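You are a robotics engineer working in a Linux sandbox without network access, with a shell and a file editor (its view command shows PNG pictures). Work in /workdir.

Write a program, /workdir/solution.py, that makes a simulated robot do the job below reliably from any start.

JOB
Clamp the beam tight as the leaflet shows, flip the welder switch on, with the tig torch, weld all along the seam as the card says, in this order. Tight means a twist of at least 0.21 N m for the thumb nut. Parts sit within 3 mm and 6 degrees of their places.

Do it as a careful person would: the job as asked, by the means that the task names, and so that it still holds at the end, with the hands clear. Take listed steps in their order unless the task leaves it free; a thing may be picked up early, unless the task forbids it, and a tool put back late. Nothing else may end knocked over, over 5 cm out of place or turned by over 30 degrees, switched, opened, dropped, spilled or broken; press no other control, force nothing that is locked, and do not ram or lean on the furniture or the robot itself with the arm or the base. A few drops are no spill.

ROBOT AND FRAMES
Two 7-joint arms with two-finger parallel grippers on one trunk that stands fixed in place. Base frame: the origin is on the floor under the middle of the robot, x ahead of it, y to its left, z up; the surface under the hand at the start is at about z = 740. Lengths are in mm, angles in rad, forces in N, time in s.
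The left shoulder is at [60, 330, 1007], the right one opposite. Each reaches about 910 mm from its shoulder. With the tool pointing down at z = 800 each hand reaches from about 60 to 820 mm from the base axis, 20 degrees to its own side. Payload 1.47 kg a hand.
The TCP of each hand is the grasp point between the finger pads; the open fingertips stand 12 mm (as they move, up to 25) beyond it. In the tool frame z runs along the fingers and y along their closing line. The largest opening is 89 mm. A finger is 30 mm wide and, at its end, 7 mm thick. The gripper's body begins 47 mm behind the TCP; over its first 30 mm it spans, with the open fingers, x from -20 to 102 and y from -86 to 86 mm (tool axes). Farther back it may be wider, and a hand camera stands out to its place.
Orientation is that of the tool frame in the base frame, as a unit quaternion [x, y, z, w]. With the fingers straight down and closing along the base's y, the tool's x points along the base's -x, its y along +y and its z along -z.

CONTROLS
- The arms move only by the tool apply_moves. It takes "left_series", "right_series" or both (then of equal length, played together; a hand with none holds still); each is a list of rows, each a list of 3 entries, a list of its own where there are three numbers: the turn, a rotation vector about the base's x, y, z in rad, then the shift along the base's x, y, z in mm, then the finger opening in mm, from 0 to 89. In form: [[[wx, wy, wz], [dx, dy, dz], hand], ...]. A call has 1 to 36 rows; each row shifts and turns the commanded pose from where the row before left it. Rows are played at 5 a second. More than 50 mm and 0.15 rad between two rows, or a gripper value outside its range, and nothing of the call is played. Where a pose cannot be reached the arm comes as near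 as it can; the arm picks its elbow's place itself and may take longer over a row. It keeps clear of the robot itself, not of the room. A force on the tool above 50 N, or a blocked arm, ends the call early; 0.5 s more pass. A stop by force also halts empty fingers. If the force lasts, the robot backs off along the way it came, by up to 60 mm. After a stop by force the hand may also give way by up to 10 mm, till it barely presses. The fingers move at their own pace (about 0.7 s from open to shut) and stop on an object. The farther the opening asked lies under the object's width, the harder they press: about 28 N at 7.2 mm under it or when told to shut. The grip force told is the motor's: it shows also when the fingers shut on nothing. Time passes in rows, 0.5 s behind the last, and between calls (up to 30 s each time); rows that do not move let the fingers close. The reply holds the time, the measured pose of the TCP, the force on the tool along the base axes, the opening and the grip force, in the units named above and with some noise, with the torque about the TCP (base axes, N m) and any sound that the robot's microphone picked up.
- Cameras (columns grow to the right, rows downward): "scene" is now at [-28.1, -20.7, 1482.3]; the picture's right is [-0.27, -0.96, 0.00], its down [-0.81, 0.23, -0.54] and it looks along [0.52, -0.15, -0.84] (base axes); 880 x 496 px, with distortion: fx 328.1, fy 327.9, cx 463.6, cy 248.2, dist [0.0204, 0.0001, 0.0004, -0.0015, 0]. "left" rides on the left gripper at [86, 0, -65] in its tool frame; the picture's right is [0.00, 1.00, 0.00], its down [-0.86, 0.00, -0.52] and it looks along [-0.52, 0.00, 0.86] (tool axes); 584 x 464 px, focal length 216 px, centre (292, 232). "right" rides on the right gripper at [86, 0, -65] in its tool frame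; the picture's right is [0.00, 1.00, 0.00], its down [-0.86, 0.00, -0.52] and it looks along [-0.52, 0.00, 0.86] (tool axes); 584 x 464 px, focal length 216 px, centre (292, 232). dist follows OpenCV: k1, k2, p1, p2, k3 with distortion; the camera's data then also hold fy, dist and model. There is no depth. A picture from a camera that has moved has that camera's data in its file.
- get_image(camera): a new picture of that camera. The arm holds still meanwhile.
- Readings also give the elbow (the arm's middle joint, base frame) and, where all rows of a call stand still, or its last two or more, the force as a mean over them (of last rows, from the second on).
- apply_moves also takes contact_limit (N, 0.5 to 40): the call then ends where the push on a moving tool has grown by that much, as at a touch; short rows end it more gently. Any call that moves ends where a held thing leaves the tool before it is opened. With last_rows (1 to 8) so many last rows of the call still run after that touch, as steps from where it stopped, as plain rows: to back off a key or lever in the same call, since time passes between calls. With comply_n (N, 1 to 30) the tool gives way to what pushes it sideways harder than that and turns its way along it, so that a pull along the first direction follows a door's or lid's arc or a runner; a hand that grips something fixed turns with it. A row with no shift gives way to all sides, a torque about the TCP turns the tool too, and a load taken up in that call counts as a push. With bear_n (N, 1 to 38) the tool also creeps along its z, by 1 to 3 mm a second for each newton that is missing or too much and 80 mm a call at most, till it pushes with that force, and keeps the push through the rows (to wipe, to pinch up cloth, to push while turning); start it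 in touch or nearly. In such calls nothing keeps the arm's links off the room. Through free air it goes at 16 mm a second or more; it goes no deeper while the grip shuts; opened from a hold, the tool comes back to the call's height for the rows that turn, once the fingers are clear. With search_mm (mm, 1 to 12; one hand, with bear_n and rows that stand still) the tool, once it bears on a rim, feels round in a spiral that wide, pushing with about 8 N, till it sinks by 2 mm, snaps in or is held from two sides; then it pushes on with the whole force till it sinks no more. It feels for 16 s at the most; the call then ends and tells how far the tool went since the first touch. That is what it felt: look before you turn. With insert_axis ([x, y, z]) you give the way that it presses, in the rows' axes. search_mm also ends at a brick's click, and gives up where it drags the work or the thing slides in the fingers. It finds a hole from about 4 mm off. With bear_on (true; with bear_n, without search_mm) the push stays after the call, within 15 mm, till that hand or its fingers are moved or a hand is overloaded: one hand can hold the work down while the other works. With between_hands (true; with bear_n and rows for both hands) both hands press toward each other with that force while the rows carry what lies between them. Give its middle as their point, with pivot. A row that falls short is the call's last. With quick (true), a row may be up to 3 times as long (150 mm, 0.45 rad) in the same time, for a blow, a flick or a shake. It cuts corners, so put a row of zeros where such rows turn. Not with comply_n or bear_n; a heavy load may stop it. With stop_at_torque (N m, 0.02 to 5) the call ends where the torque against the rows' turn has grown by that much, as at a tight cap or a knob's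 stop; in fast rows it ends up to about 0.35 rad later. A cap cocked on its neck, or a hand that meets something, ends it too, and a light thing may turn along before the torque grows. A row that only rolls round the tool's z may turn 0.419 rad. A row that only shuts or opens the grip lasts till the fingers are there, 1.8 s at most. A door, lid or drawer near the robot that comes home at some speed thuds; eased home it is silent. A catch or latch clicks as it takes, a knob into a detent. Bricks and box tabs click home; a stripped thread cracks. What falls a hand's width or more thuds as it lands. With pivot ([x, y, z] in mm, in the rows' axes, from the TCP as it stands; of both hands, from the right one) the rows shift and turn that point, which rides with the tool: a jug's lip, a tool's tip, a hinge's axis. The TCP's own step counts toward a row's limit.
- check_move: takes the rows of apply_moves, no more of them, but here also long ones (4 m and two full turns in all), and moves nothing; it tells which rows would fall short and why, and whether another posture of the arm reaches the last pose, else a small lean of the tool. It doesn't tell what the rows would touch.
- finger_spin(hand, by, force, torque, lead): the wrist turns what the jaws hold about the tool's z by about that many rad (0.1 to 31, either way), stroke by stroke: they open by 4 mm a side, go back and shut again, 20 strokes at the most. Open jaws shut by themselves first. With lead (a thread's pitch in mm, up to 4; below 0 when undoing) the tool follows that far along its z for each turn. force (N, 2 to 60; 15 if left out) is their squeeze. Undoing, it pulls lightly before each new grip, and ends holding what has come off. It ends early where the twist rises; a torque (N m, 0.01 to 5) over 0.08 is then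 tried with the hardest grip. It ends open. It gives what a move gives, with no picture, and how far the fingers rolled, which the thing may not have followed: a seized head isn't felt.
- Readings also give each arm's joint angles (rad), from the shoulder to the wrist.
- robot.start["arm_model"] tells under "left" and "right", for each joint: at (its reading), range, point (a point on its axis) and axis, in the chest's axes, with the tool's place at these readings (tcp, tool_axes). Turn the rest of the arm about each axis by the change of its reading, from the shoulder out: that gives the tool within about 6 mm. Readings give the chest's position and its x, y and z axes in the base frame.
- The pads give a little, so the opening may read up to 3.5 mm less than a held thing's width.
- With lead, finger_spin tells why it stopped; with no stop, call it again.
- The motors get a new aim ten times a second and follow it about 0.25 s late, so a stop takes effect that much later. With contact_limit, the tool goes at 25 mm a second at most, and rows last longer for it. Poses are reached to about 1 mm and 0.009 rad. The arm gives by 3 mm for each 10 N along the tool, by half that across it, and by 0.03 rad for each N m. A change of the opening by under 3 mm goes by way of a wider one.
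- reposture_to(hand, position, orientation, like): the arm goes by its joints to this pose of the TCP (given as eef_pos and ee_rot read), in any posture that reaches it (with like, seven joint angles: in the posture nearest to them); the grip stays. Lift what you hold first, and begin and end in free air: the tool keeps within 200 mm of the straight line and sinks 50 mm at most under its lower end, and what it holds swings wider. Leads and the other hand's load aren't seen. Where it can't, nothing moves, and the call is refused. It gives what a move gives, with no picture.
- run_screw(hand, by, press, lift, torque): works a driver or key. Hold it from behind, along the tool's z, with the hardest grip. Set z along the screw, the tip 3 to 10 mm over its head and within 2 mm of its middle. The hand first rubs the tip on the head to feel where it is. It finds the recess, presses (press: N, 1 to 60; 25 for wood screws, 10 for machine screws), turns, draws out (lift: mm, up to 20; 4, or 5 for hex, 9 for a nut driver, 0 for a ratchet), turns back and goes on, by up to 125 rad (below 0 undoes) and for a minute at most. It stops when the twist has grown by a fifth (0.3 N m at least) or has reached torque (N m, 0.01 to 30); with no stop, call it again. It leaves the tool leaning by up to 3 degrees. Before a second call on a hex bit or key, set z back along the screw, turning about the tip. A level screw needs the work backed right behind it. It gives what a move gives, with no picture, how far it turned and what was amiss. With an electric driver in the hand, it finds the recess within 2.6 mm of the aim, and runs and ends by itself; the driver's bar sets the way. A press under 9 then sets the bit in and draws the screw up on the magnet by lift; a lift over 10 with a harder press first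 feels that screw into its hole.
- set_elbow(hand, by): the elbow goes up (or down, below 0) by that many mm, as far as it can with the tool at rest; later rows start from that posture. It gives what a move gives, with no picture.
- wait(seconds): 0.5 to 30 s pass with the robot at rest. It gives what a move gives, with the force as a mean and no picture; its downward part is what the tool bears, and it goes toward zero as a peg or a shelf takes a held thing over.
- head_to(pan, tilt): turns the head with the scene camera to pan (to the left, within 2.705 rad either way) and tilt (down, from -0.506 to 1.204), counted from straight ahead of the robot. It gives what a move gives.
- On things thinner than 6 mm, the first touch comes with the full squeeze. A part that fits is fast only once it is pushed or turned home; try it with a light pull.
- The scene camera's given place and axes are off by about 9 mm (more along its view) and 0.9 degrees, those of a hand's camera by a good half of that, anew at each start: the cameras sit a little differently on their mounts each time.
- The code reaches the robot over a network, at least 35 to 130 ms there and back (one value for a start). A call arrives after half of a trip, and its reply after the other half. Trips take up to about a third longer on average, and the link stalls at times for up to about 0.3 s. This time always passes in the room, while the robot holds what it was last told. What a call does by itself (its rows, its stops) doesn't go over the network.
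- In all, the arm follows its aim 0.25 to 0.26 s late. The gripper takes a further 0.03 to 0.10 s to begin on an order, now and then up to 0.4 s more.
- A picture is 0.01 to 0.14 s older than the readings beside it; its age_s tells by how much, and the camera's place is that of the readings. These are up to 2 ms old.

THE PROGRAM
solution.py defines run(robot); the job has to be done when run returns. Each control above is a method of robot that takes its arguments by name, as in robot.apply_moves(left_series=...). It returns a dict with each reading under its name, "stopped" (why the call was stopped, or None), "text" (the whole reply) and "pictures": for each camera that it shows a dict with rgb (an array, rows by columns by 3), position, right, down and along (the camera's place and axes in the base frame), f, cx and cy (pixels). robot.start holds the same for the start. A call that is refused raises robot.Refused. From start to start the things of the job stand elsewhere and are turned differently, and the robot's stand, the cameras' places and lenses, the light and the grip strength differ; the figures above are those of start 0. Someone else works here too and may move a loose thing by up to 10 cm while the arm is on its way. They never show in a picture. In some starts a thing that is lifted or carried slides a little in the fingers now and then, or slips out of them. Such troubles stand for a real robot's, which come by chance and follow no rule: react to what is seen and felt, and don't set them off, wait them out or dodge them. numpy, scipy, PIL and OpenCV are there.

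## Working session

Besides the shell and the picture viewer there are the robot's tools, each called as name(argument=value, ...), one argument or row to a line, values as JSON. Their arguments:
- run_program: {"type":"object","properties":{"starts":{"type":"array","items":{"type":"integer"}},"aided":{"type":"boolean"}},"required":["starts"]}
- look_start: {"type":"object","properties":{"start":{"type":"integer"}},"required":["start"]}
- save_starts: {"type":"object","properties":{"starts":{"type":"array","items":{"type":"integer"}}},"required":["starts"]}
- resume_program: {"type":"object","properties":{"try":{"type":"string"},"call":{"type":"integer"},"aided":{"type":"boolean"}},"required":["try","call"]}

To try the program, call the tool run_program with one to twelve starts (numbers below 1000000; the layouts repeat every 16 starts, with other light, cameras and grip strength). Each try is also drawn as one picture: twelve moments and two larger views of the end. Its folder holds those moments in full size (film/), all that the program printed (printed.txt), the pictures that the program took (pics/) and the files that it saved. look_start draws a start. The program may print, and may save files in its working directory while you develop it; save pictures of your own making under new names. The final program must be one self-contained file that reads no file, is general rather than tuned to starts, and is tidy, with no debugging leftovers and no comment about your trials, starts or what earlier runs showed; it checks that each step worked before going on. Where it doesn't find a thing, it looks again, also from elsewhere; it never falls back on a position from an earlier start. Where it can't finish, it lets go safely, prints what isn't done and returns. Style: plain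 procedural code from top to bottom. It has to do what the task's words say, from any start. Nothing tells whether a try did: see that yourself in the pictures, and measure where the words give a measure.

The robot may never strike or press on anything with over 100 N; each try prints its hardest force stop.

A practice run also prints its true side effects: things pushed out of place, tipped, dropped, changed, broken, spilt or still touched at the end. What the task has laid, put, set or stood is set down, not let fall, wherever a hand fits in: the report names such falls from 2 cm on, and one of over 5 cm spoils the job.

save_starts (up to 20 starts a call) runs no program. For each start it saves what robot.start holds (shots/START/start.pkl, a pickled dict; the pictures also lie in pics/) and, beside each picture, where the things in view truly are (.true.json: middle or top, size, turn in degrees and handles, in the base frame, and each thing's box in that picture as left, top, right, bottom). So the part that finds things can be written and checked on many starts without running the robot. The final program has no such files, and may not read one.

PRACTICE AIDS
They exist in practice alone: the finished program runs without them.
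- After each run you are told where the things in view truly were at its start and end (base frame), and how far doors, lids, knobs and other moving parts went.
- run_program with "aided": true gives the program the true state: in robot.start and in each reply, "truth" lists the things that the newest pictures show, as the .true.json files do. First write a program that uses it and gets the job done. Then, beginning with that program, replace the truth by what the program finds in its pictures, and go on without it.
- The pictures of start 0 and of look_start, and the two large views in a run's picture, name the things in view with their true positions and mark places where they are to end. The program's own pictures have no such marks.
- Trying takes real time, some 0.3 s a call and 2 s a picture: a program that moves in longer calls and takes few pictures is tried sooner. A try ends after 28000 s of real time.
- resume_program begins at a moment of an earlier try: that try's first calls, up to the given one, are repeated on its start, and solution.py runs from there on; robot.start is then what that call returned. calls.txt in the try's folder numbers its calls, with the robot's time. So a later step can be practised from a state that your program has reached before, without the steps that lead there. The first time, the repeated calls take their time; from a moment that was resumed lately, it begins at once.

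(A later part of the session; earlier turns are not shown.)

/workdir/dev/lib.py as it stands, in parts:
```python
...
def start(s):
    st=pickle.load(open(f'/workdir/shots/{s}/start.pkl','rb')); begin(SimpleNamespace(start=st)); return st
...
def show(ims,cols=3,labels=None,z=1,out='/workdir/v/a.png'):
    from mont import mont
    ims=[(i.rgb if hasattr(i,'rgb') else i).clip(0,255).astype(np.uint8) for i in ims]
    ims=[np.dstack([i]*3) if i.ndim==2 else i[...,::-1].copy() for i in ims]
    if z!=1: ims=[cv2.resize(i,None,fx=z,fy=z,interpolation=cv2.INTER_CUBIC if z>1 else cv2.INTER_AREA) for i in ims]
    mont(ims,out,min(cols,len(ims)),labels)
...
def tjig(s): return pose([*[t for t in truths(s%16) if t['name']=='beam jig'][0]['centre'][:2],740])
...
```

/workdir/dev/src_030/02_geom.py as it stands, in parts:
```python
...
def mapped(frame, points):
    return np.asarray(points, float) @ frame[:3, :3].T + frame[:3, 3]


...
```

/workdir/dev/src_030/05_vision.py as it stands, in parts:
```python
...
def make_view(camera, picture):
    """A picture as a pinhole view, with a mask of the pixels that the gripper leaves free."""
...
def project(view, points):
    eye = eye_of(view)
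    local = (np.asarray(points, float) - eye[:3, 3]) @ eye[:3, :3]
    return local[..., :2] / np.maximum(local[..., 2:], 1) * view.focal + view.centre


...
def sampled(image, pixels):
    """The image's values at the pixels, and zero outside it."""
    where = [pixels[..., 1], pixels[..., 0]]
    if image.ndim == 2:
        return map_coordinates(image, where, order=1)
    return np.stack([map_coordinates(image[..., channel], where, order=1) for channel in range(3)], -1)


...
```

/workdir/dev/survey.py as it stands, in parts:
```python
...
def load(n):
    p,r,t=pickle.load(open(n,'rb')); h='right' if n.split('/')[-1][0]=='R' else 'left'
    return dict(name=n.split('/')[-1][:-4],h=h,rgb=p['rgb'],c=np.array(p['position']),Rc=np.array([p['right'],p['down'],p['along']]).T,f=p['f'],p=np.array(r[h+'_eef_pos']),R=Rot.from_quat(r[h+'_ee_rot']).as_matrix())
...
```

```bash
cd /workdir/dev; cat > fin.py <<'P'
from lib import *
run=int(sys.argv[1]); ims=[];lab=[]
for d in sorted(glob.glob('/workdir/runs/%03d_start*'%run)):
    s=int(d.split('start')[1]); start(s%16); J=tjig(s); row_=[]
    for f,yc in zip(sorted(glob.glob(d+'/pics/*.png'))[-3:][::-1],(135,0,-135)):
        p=json.load(open(f[:-3]+'json')); p['rgb']=cv2.imread(f)[...,::-1]
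        v=make_view('scene',p)
        y,x=np.meshgrid(np.arange(yc+82,yc-82,-0.3),np.arange(14,-14,-0.3)); P=mapped(J,np.stack([x,y,0*x+37],-1))
        im=sampled(v.rgb,project(v,P)); im[:,-3:]=0; im[-3:]=0; row_.append(im)
    ims.append(np.hstack(row_)); lab.append(str(s))
show(ims,1,lab)
P
python3 fin.py 31
```

```text
(no output)
```

View /workdir/v/a.png

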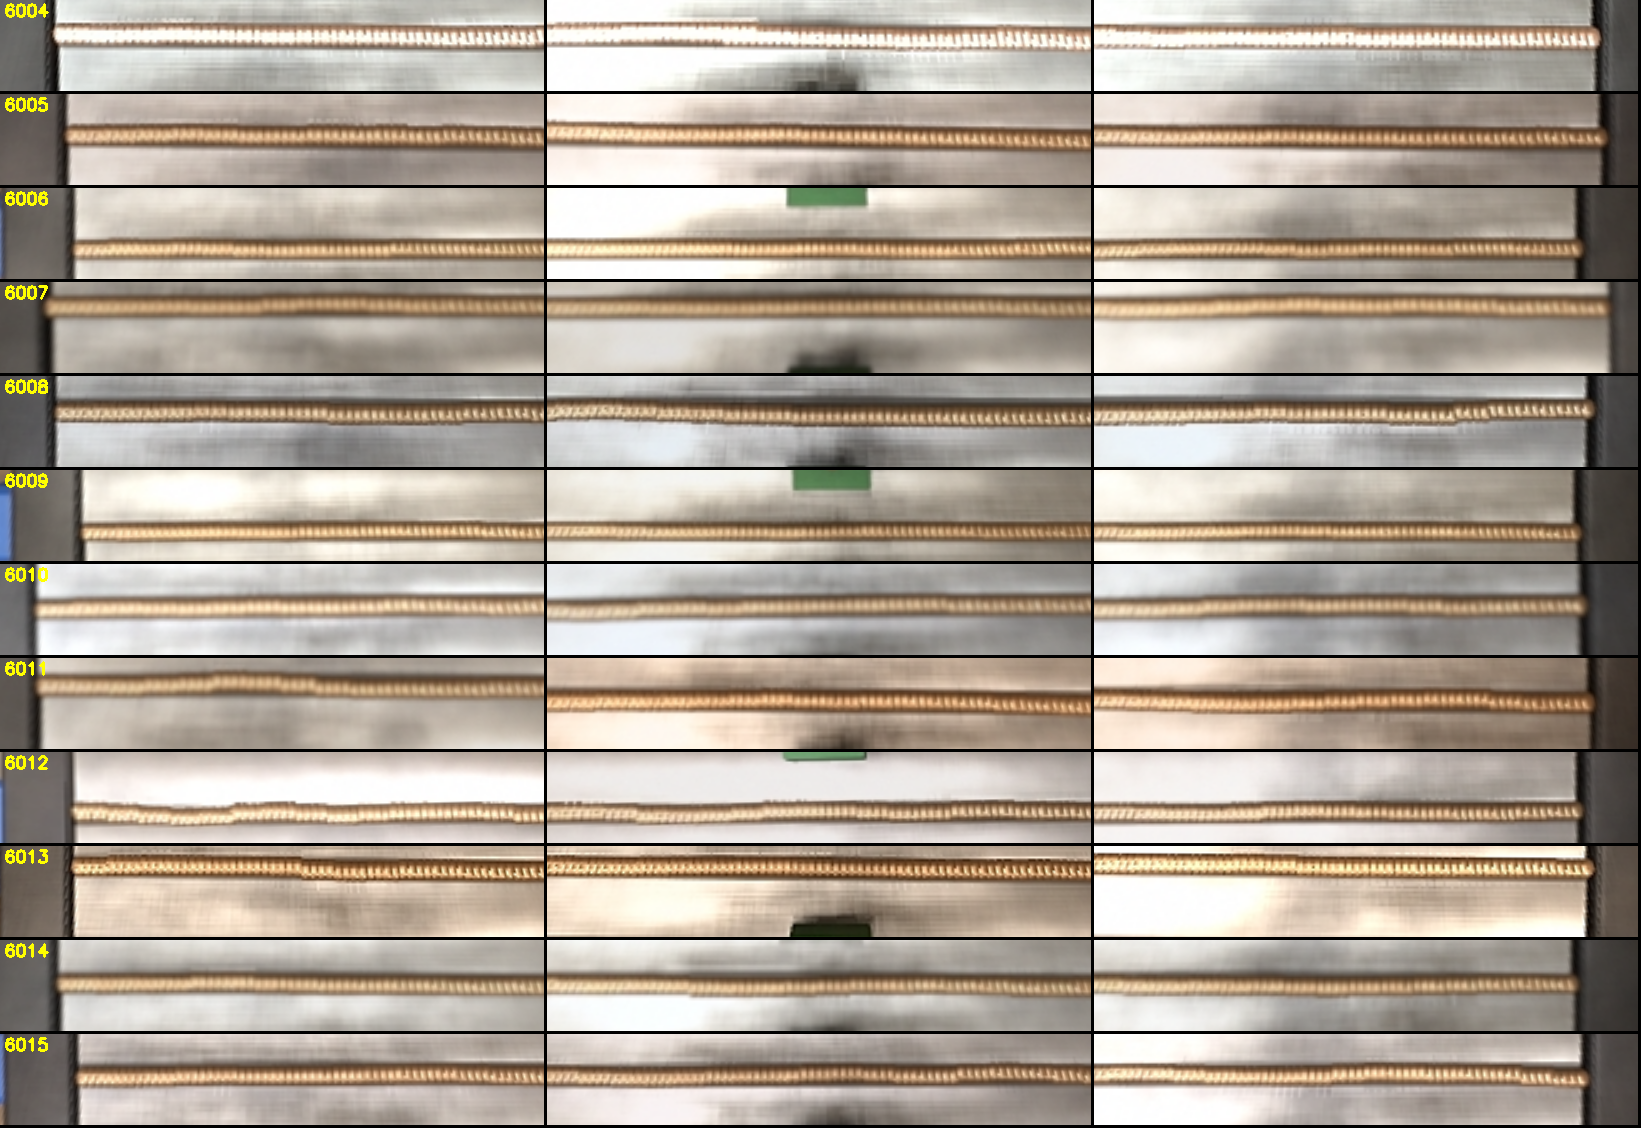

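```bash
cd /workdir/dev; cat > fin2.py <<'P'
from lib import *
run=int(sys.argv[1]); out=sys.argv[2]; ims=[];lab=[]
for s in map(int,sys.argv[3:]):
    d='/workdir/runs/%03d_start%d'%(run,s)
    F=sorted(glob.glob(d+'/pics/*.png'))[3:]
    T=[l.split()[1] for l in open(d+'/calls.txt') if 'get_image' in l]
    for f,t in list(zip(F,T))[14:-12]:
        ims.append(cv2.resize(cv2.imread(f)[20:400,52:532,::-1],(240,190),interpolation=cv2.INTER_AREA)); lab.append('%d %s %s'%(s,t,f.split('_')[-1][0]))
    while len(ims)%8: ims.append(0*ims[-1]); lab.append('')
show(ims,8,lab,out='/workdir/v/%s.png'%out)
P
python3 fin2.py 31 a 6005 6007 6008 6014; python3 fin2.py 31 b 6011 6012 6004
```

```text
(no output)
```

View /workdir/v/a.png

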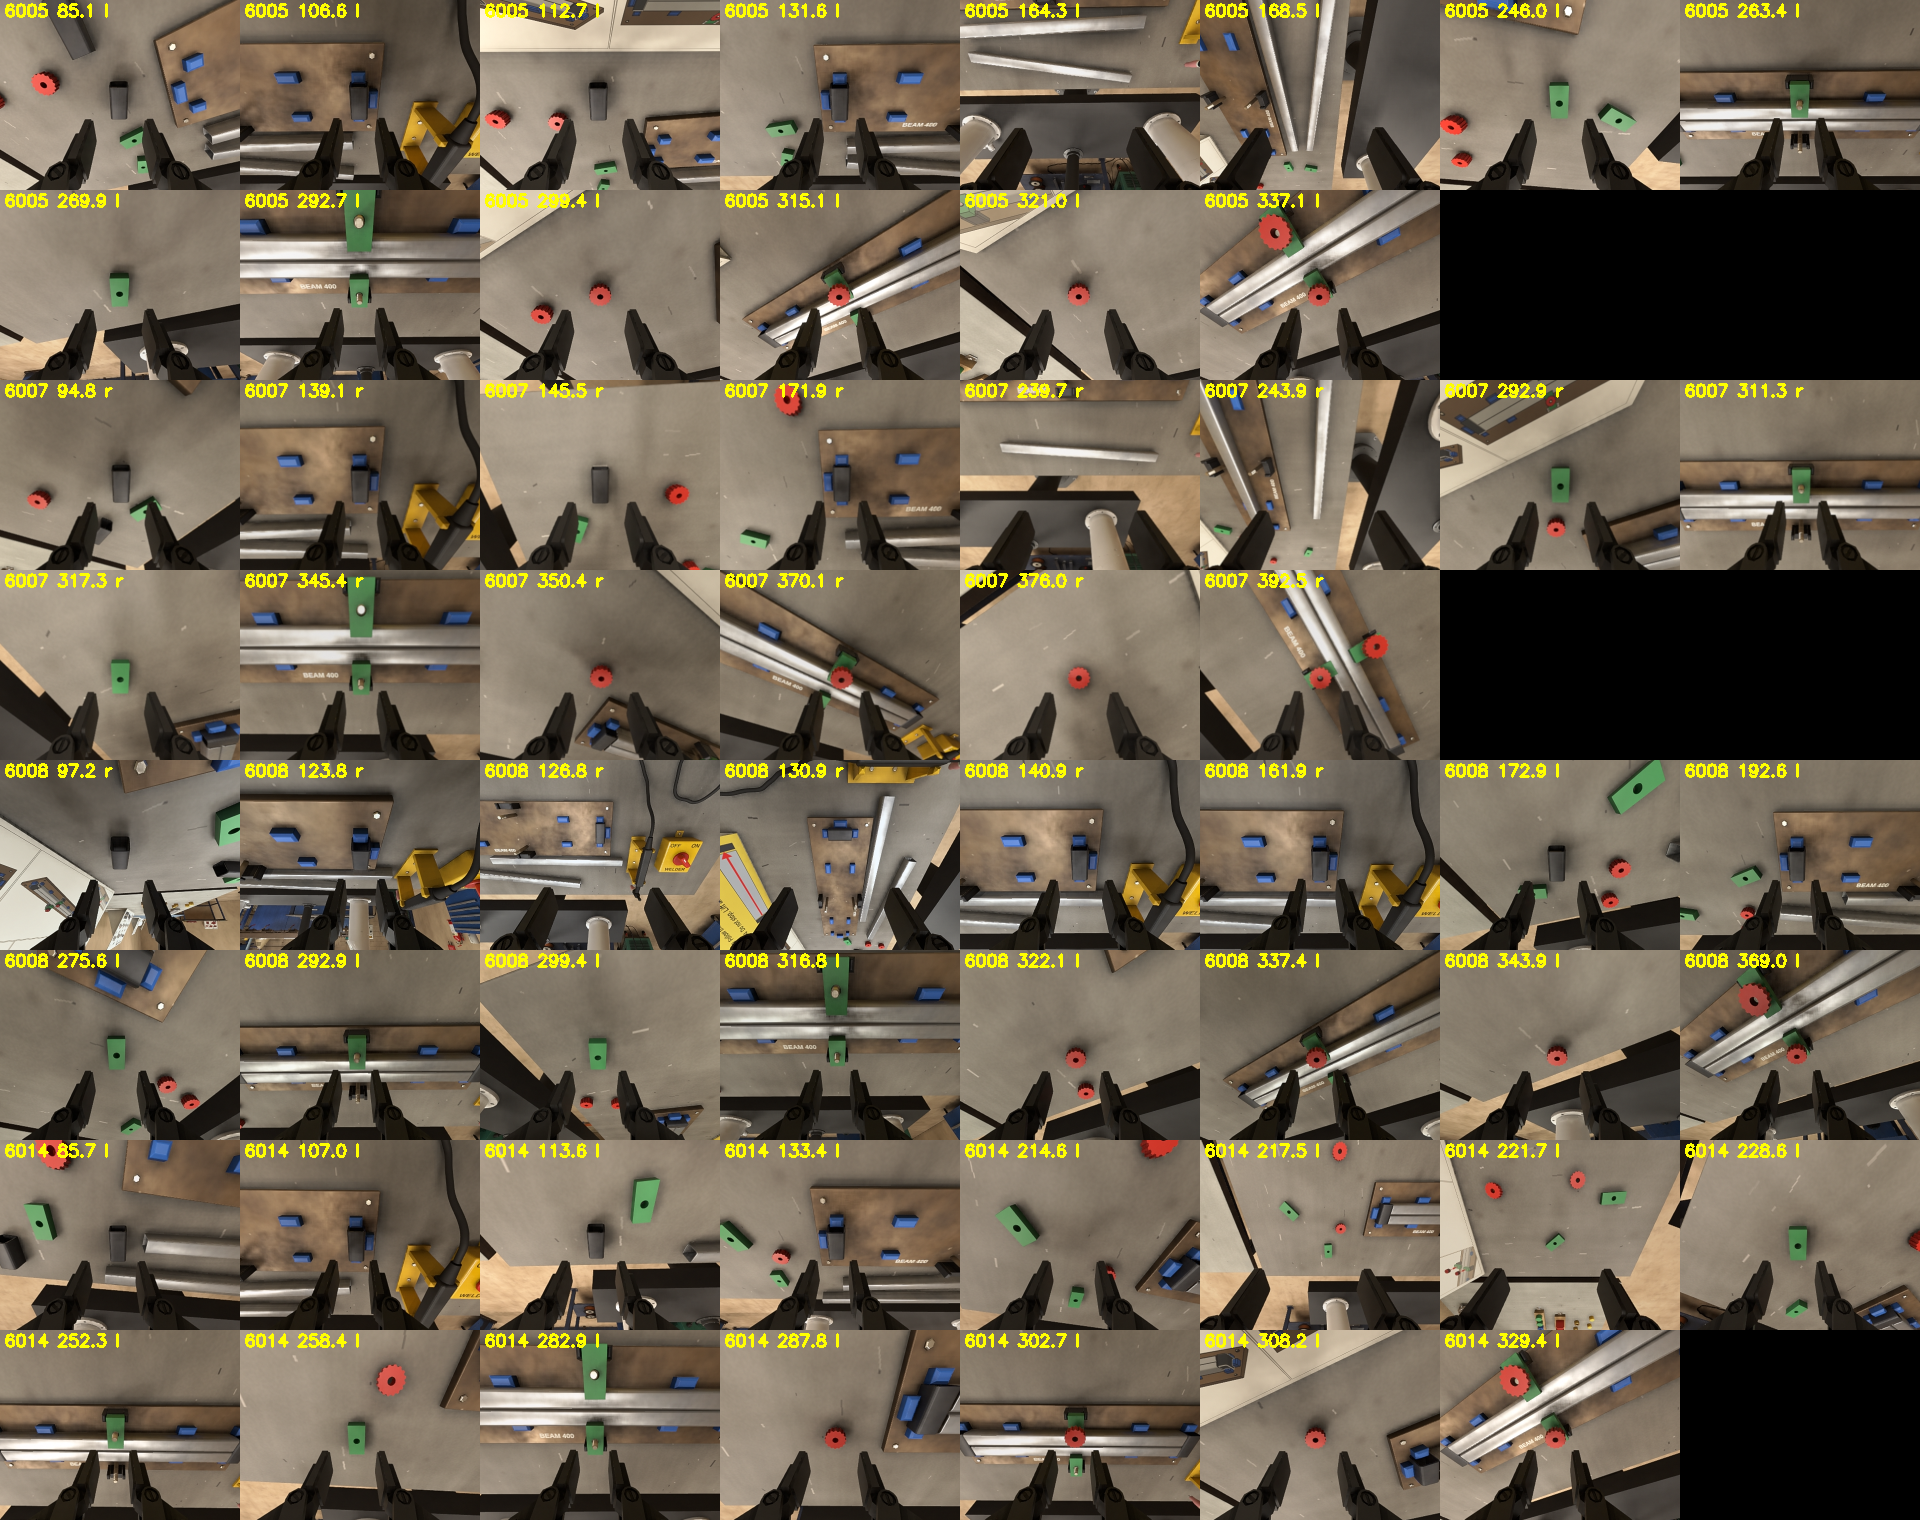

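View /workdir/v/b.png

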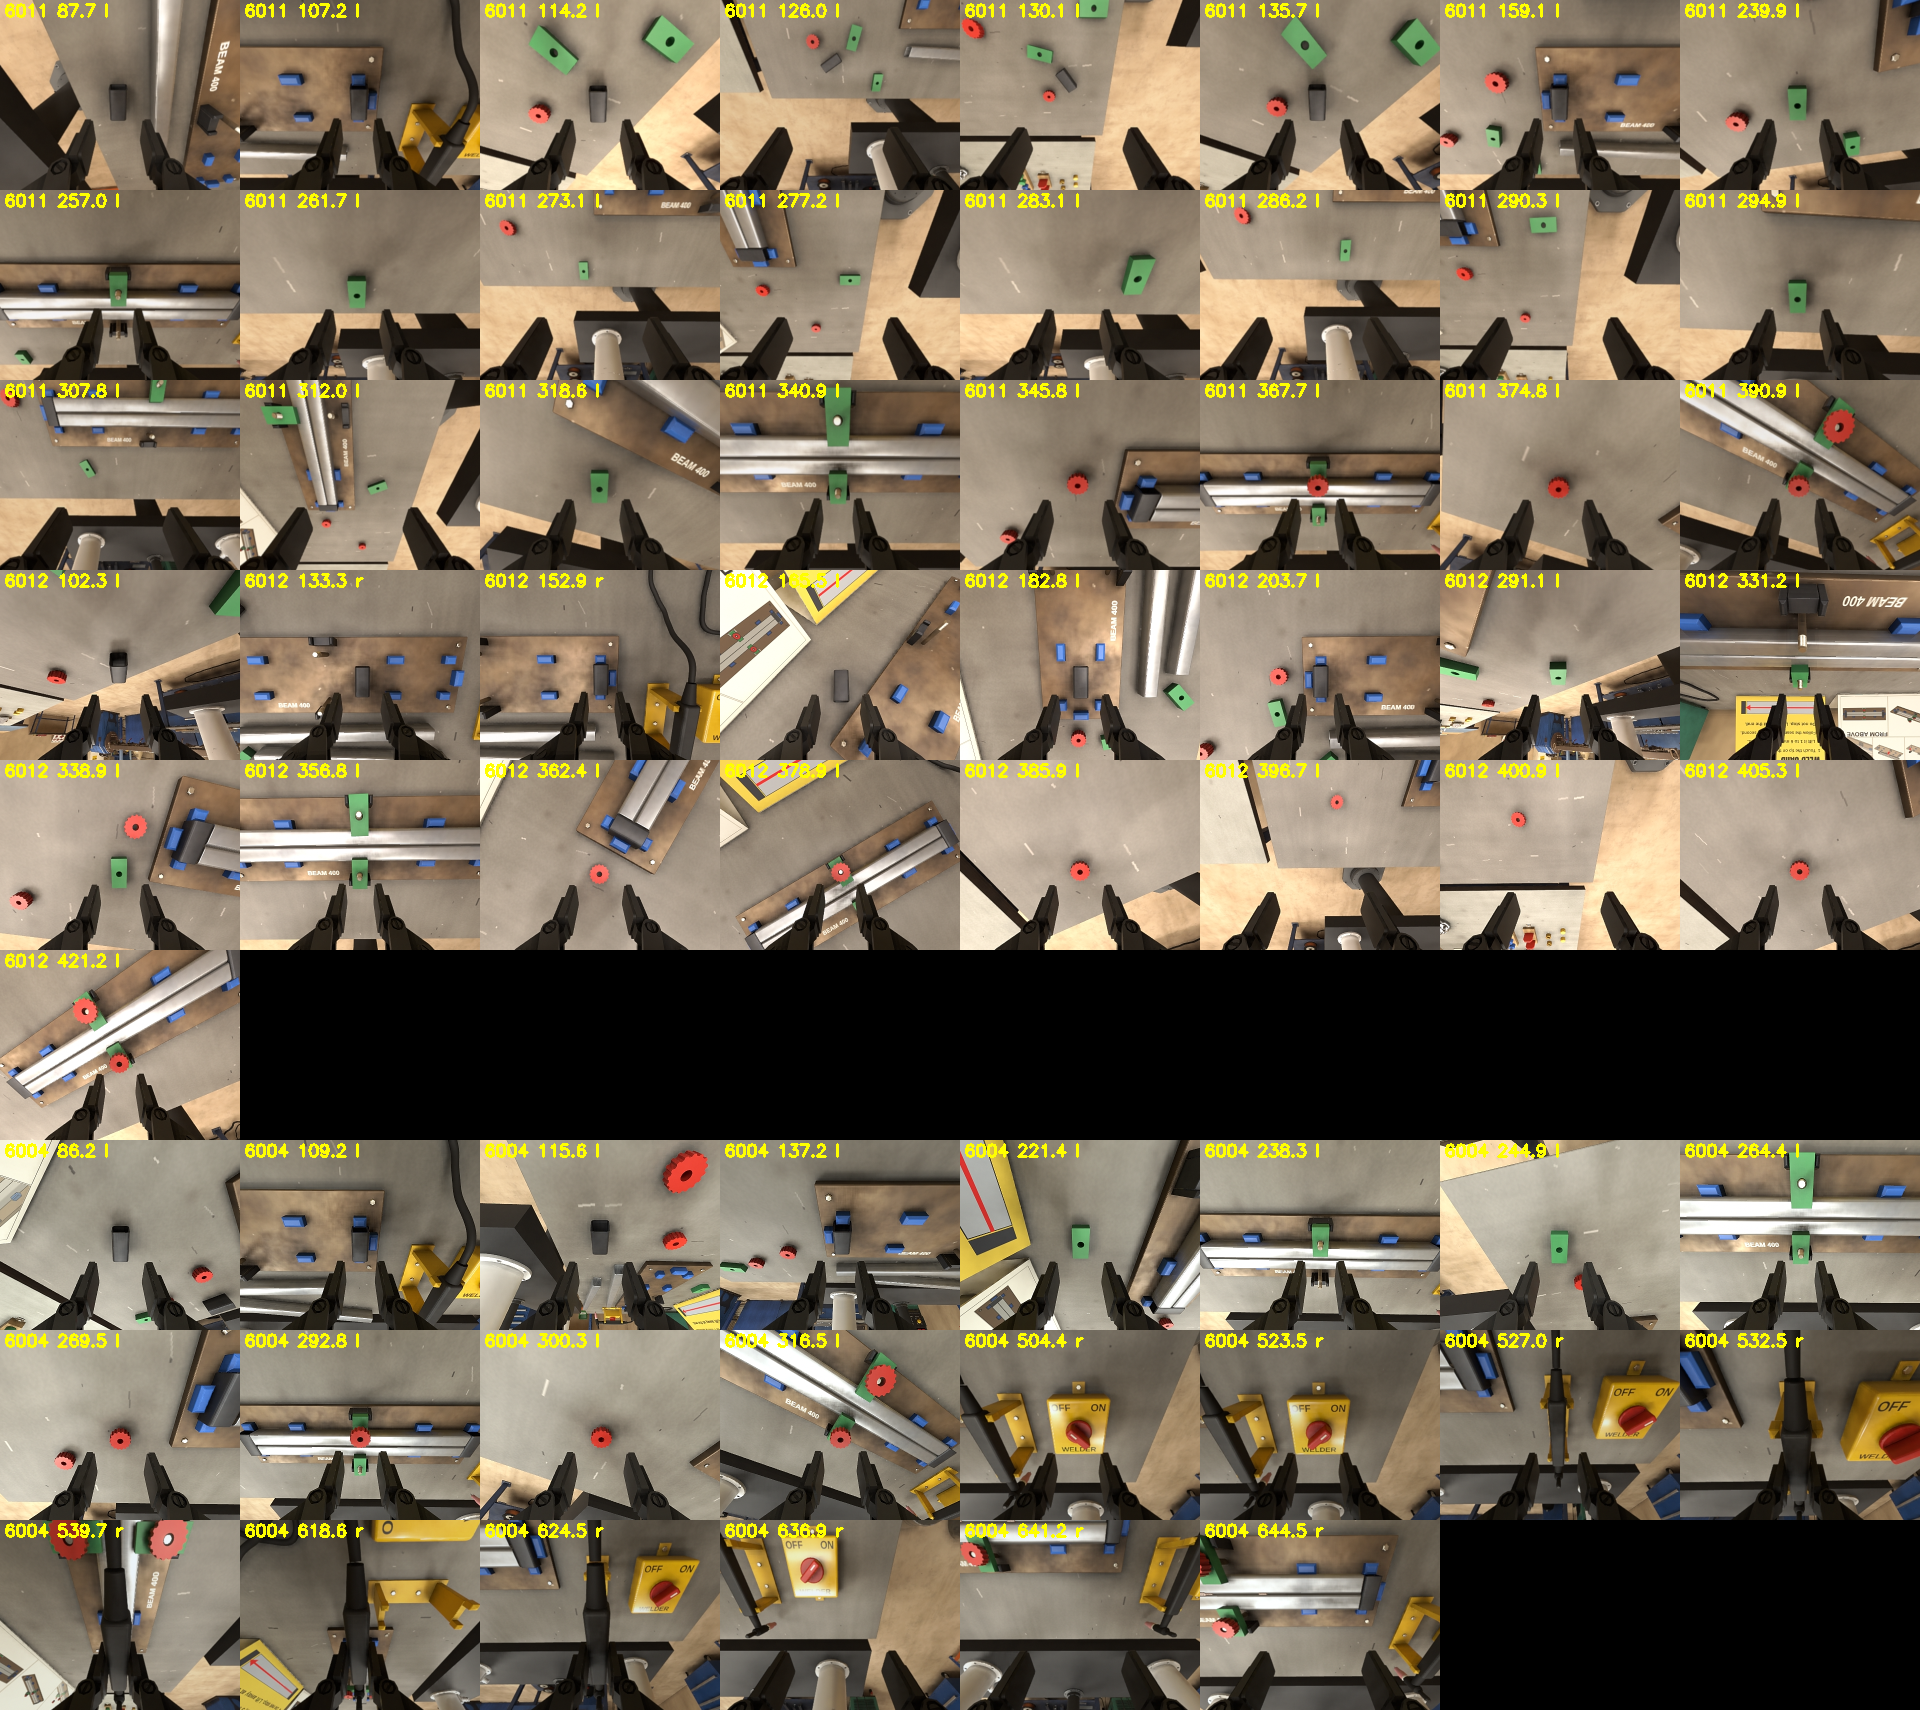

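```bash
cd /workdir; md5sum solution.py runs/031_start6004/solution.py runs/031_start6015/solution.py; grep -nE "open\(|pickle|truth|imwrite|sleep" solution.py; awk 'length>120' solution.py | wc -l
```

```text
3b69fe86cad9bf970509061ee3db954c  solution.py
3b69fe86cad9bf970509061ee3db954c  runs/031_start6004/solution.py
3b69fe86cad9bf970509061ee3db954c  runs/031_start6015/solution.py
0
```

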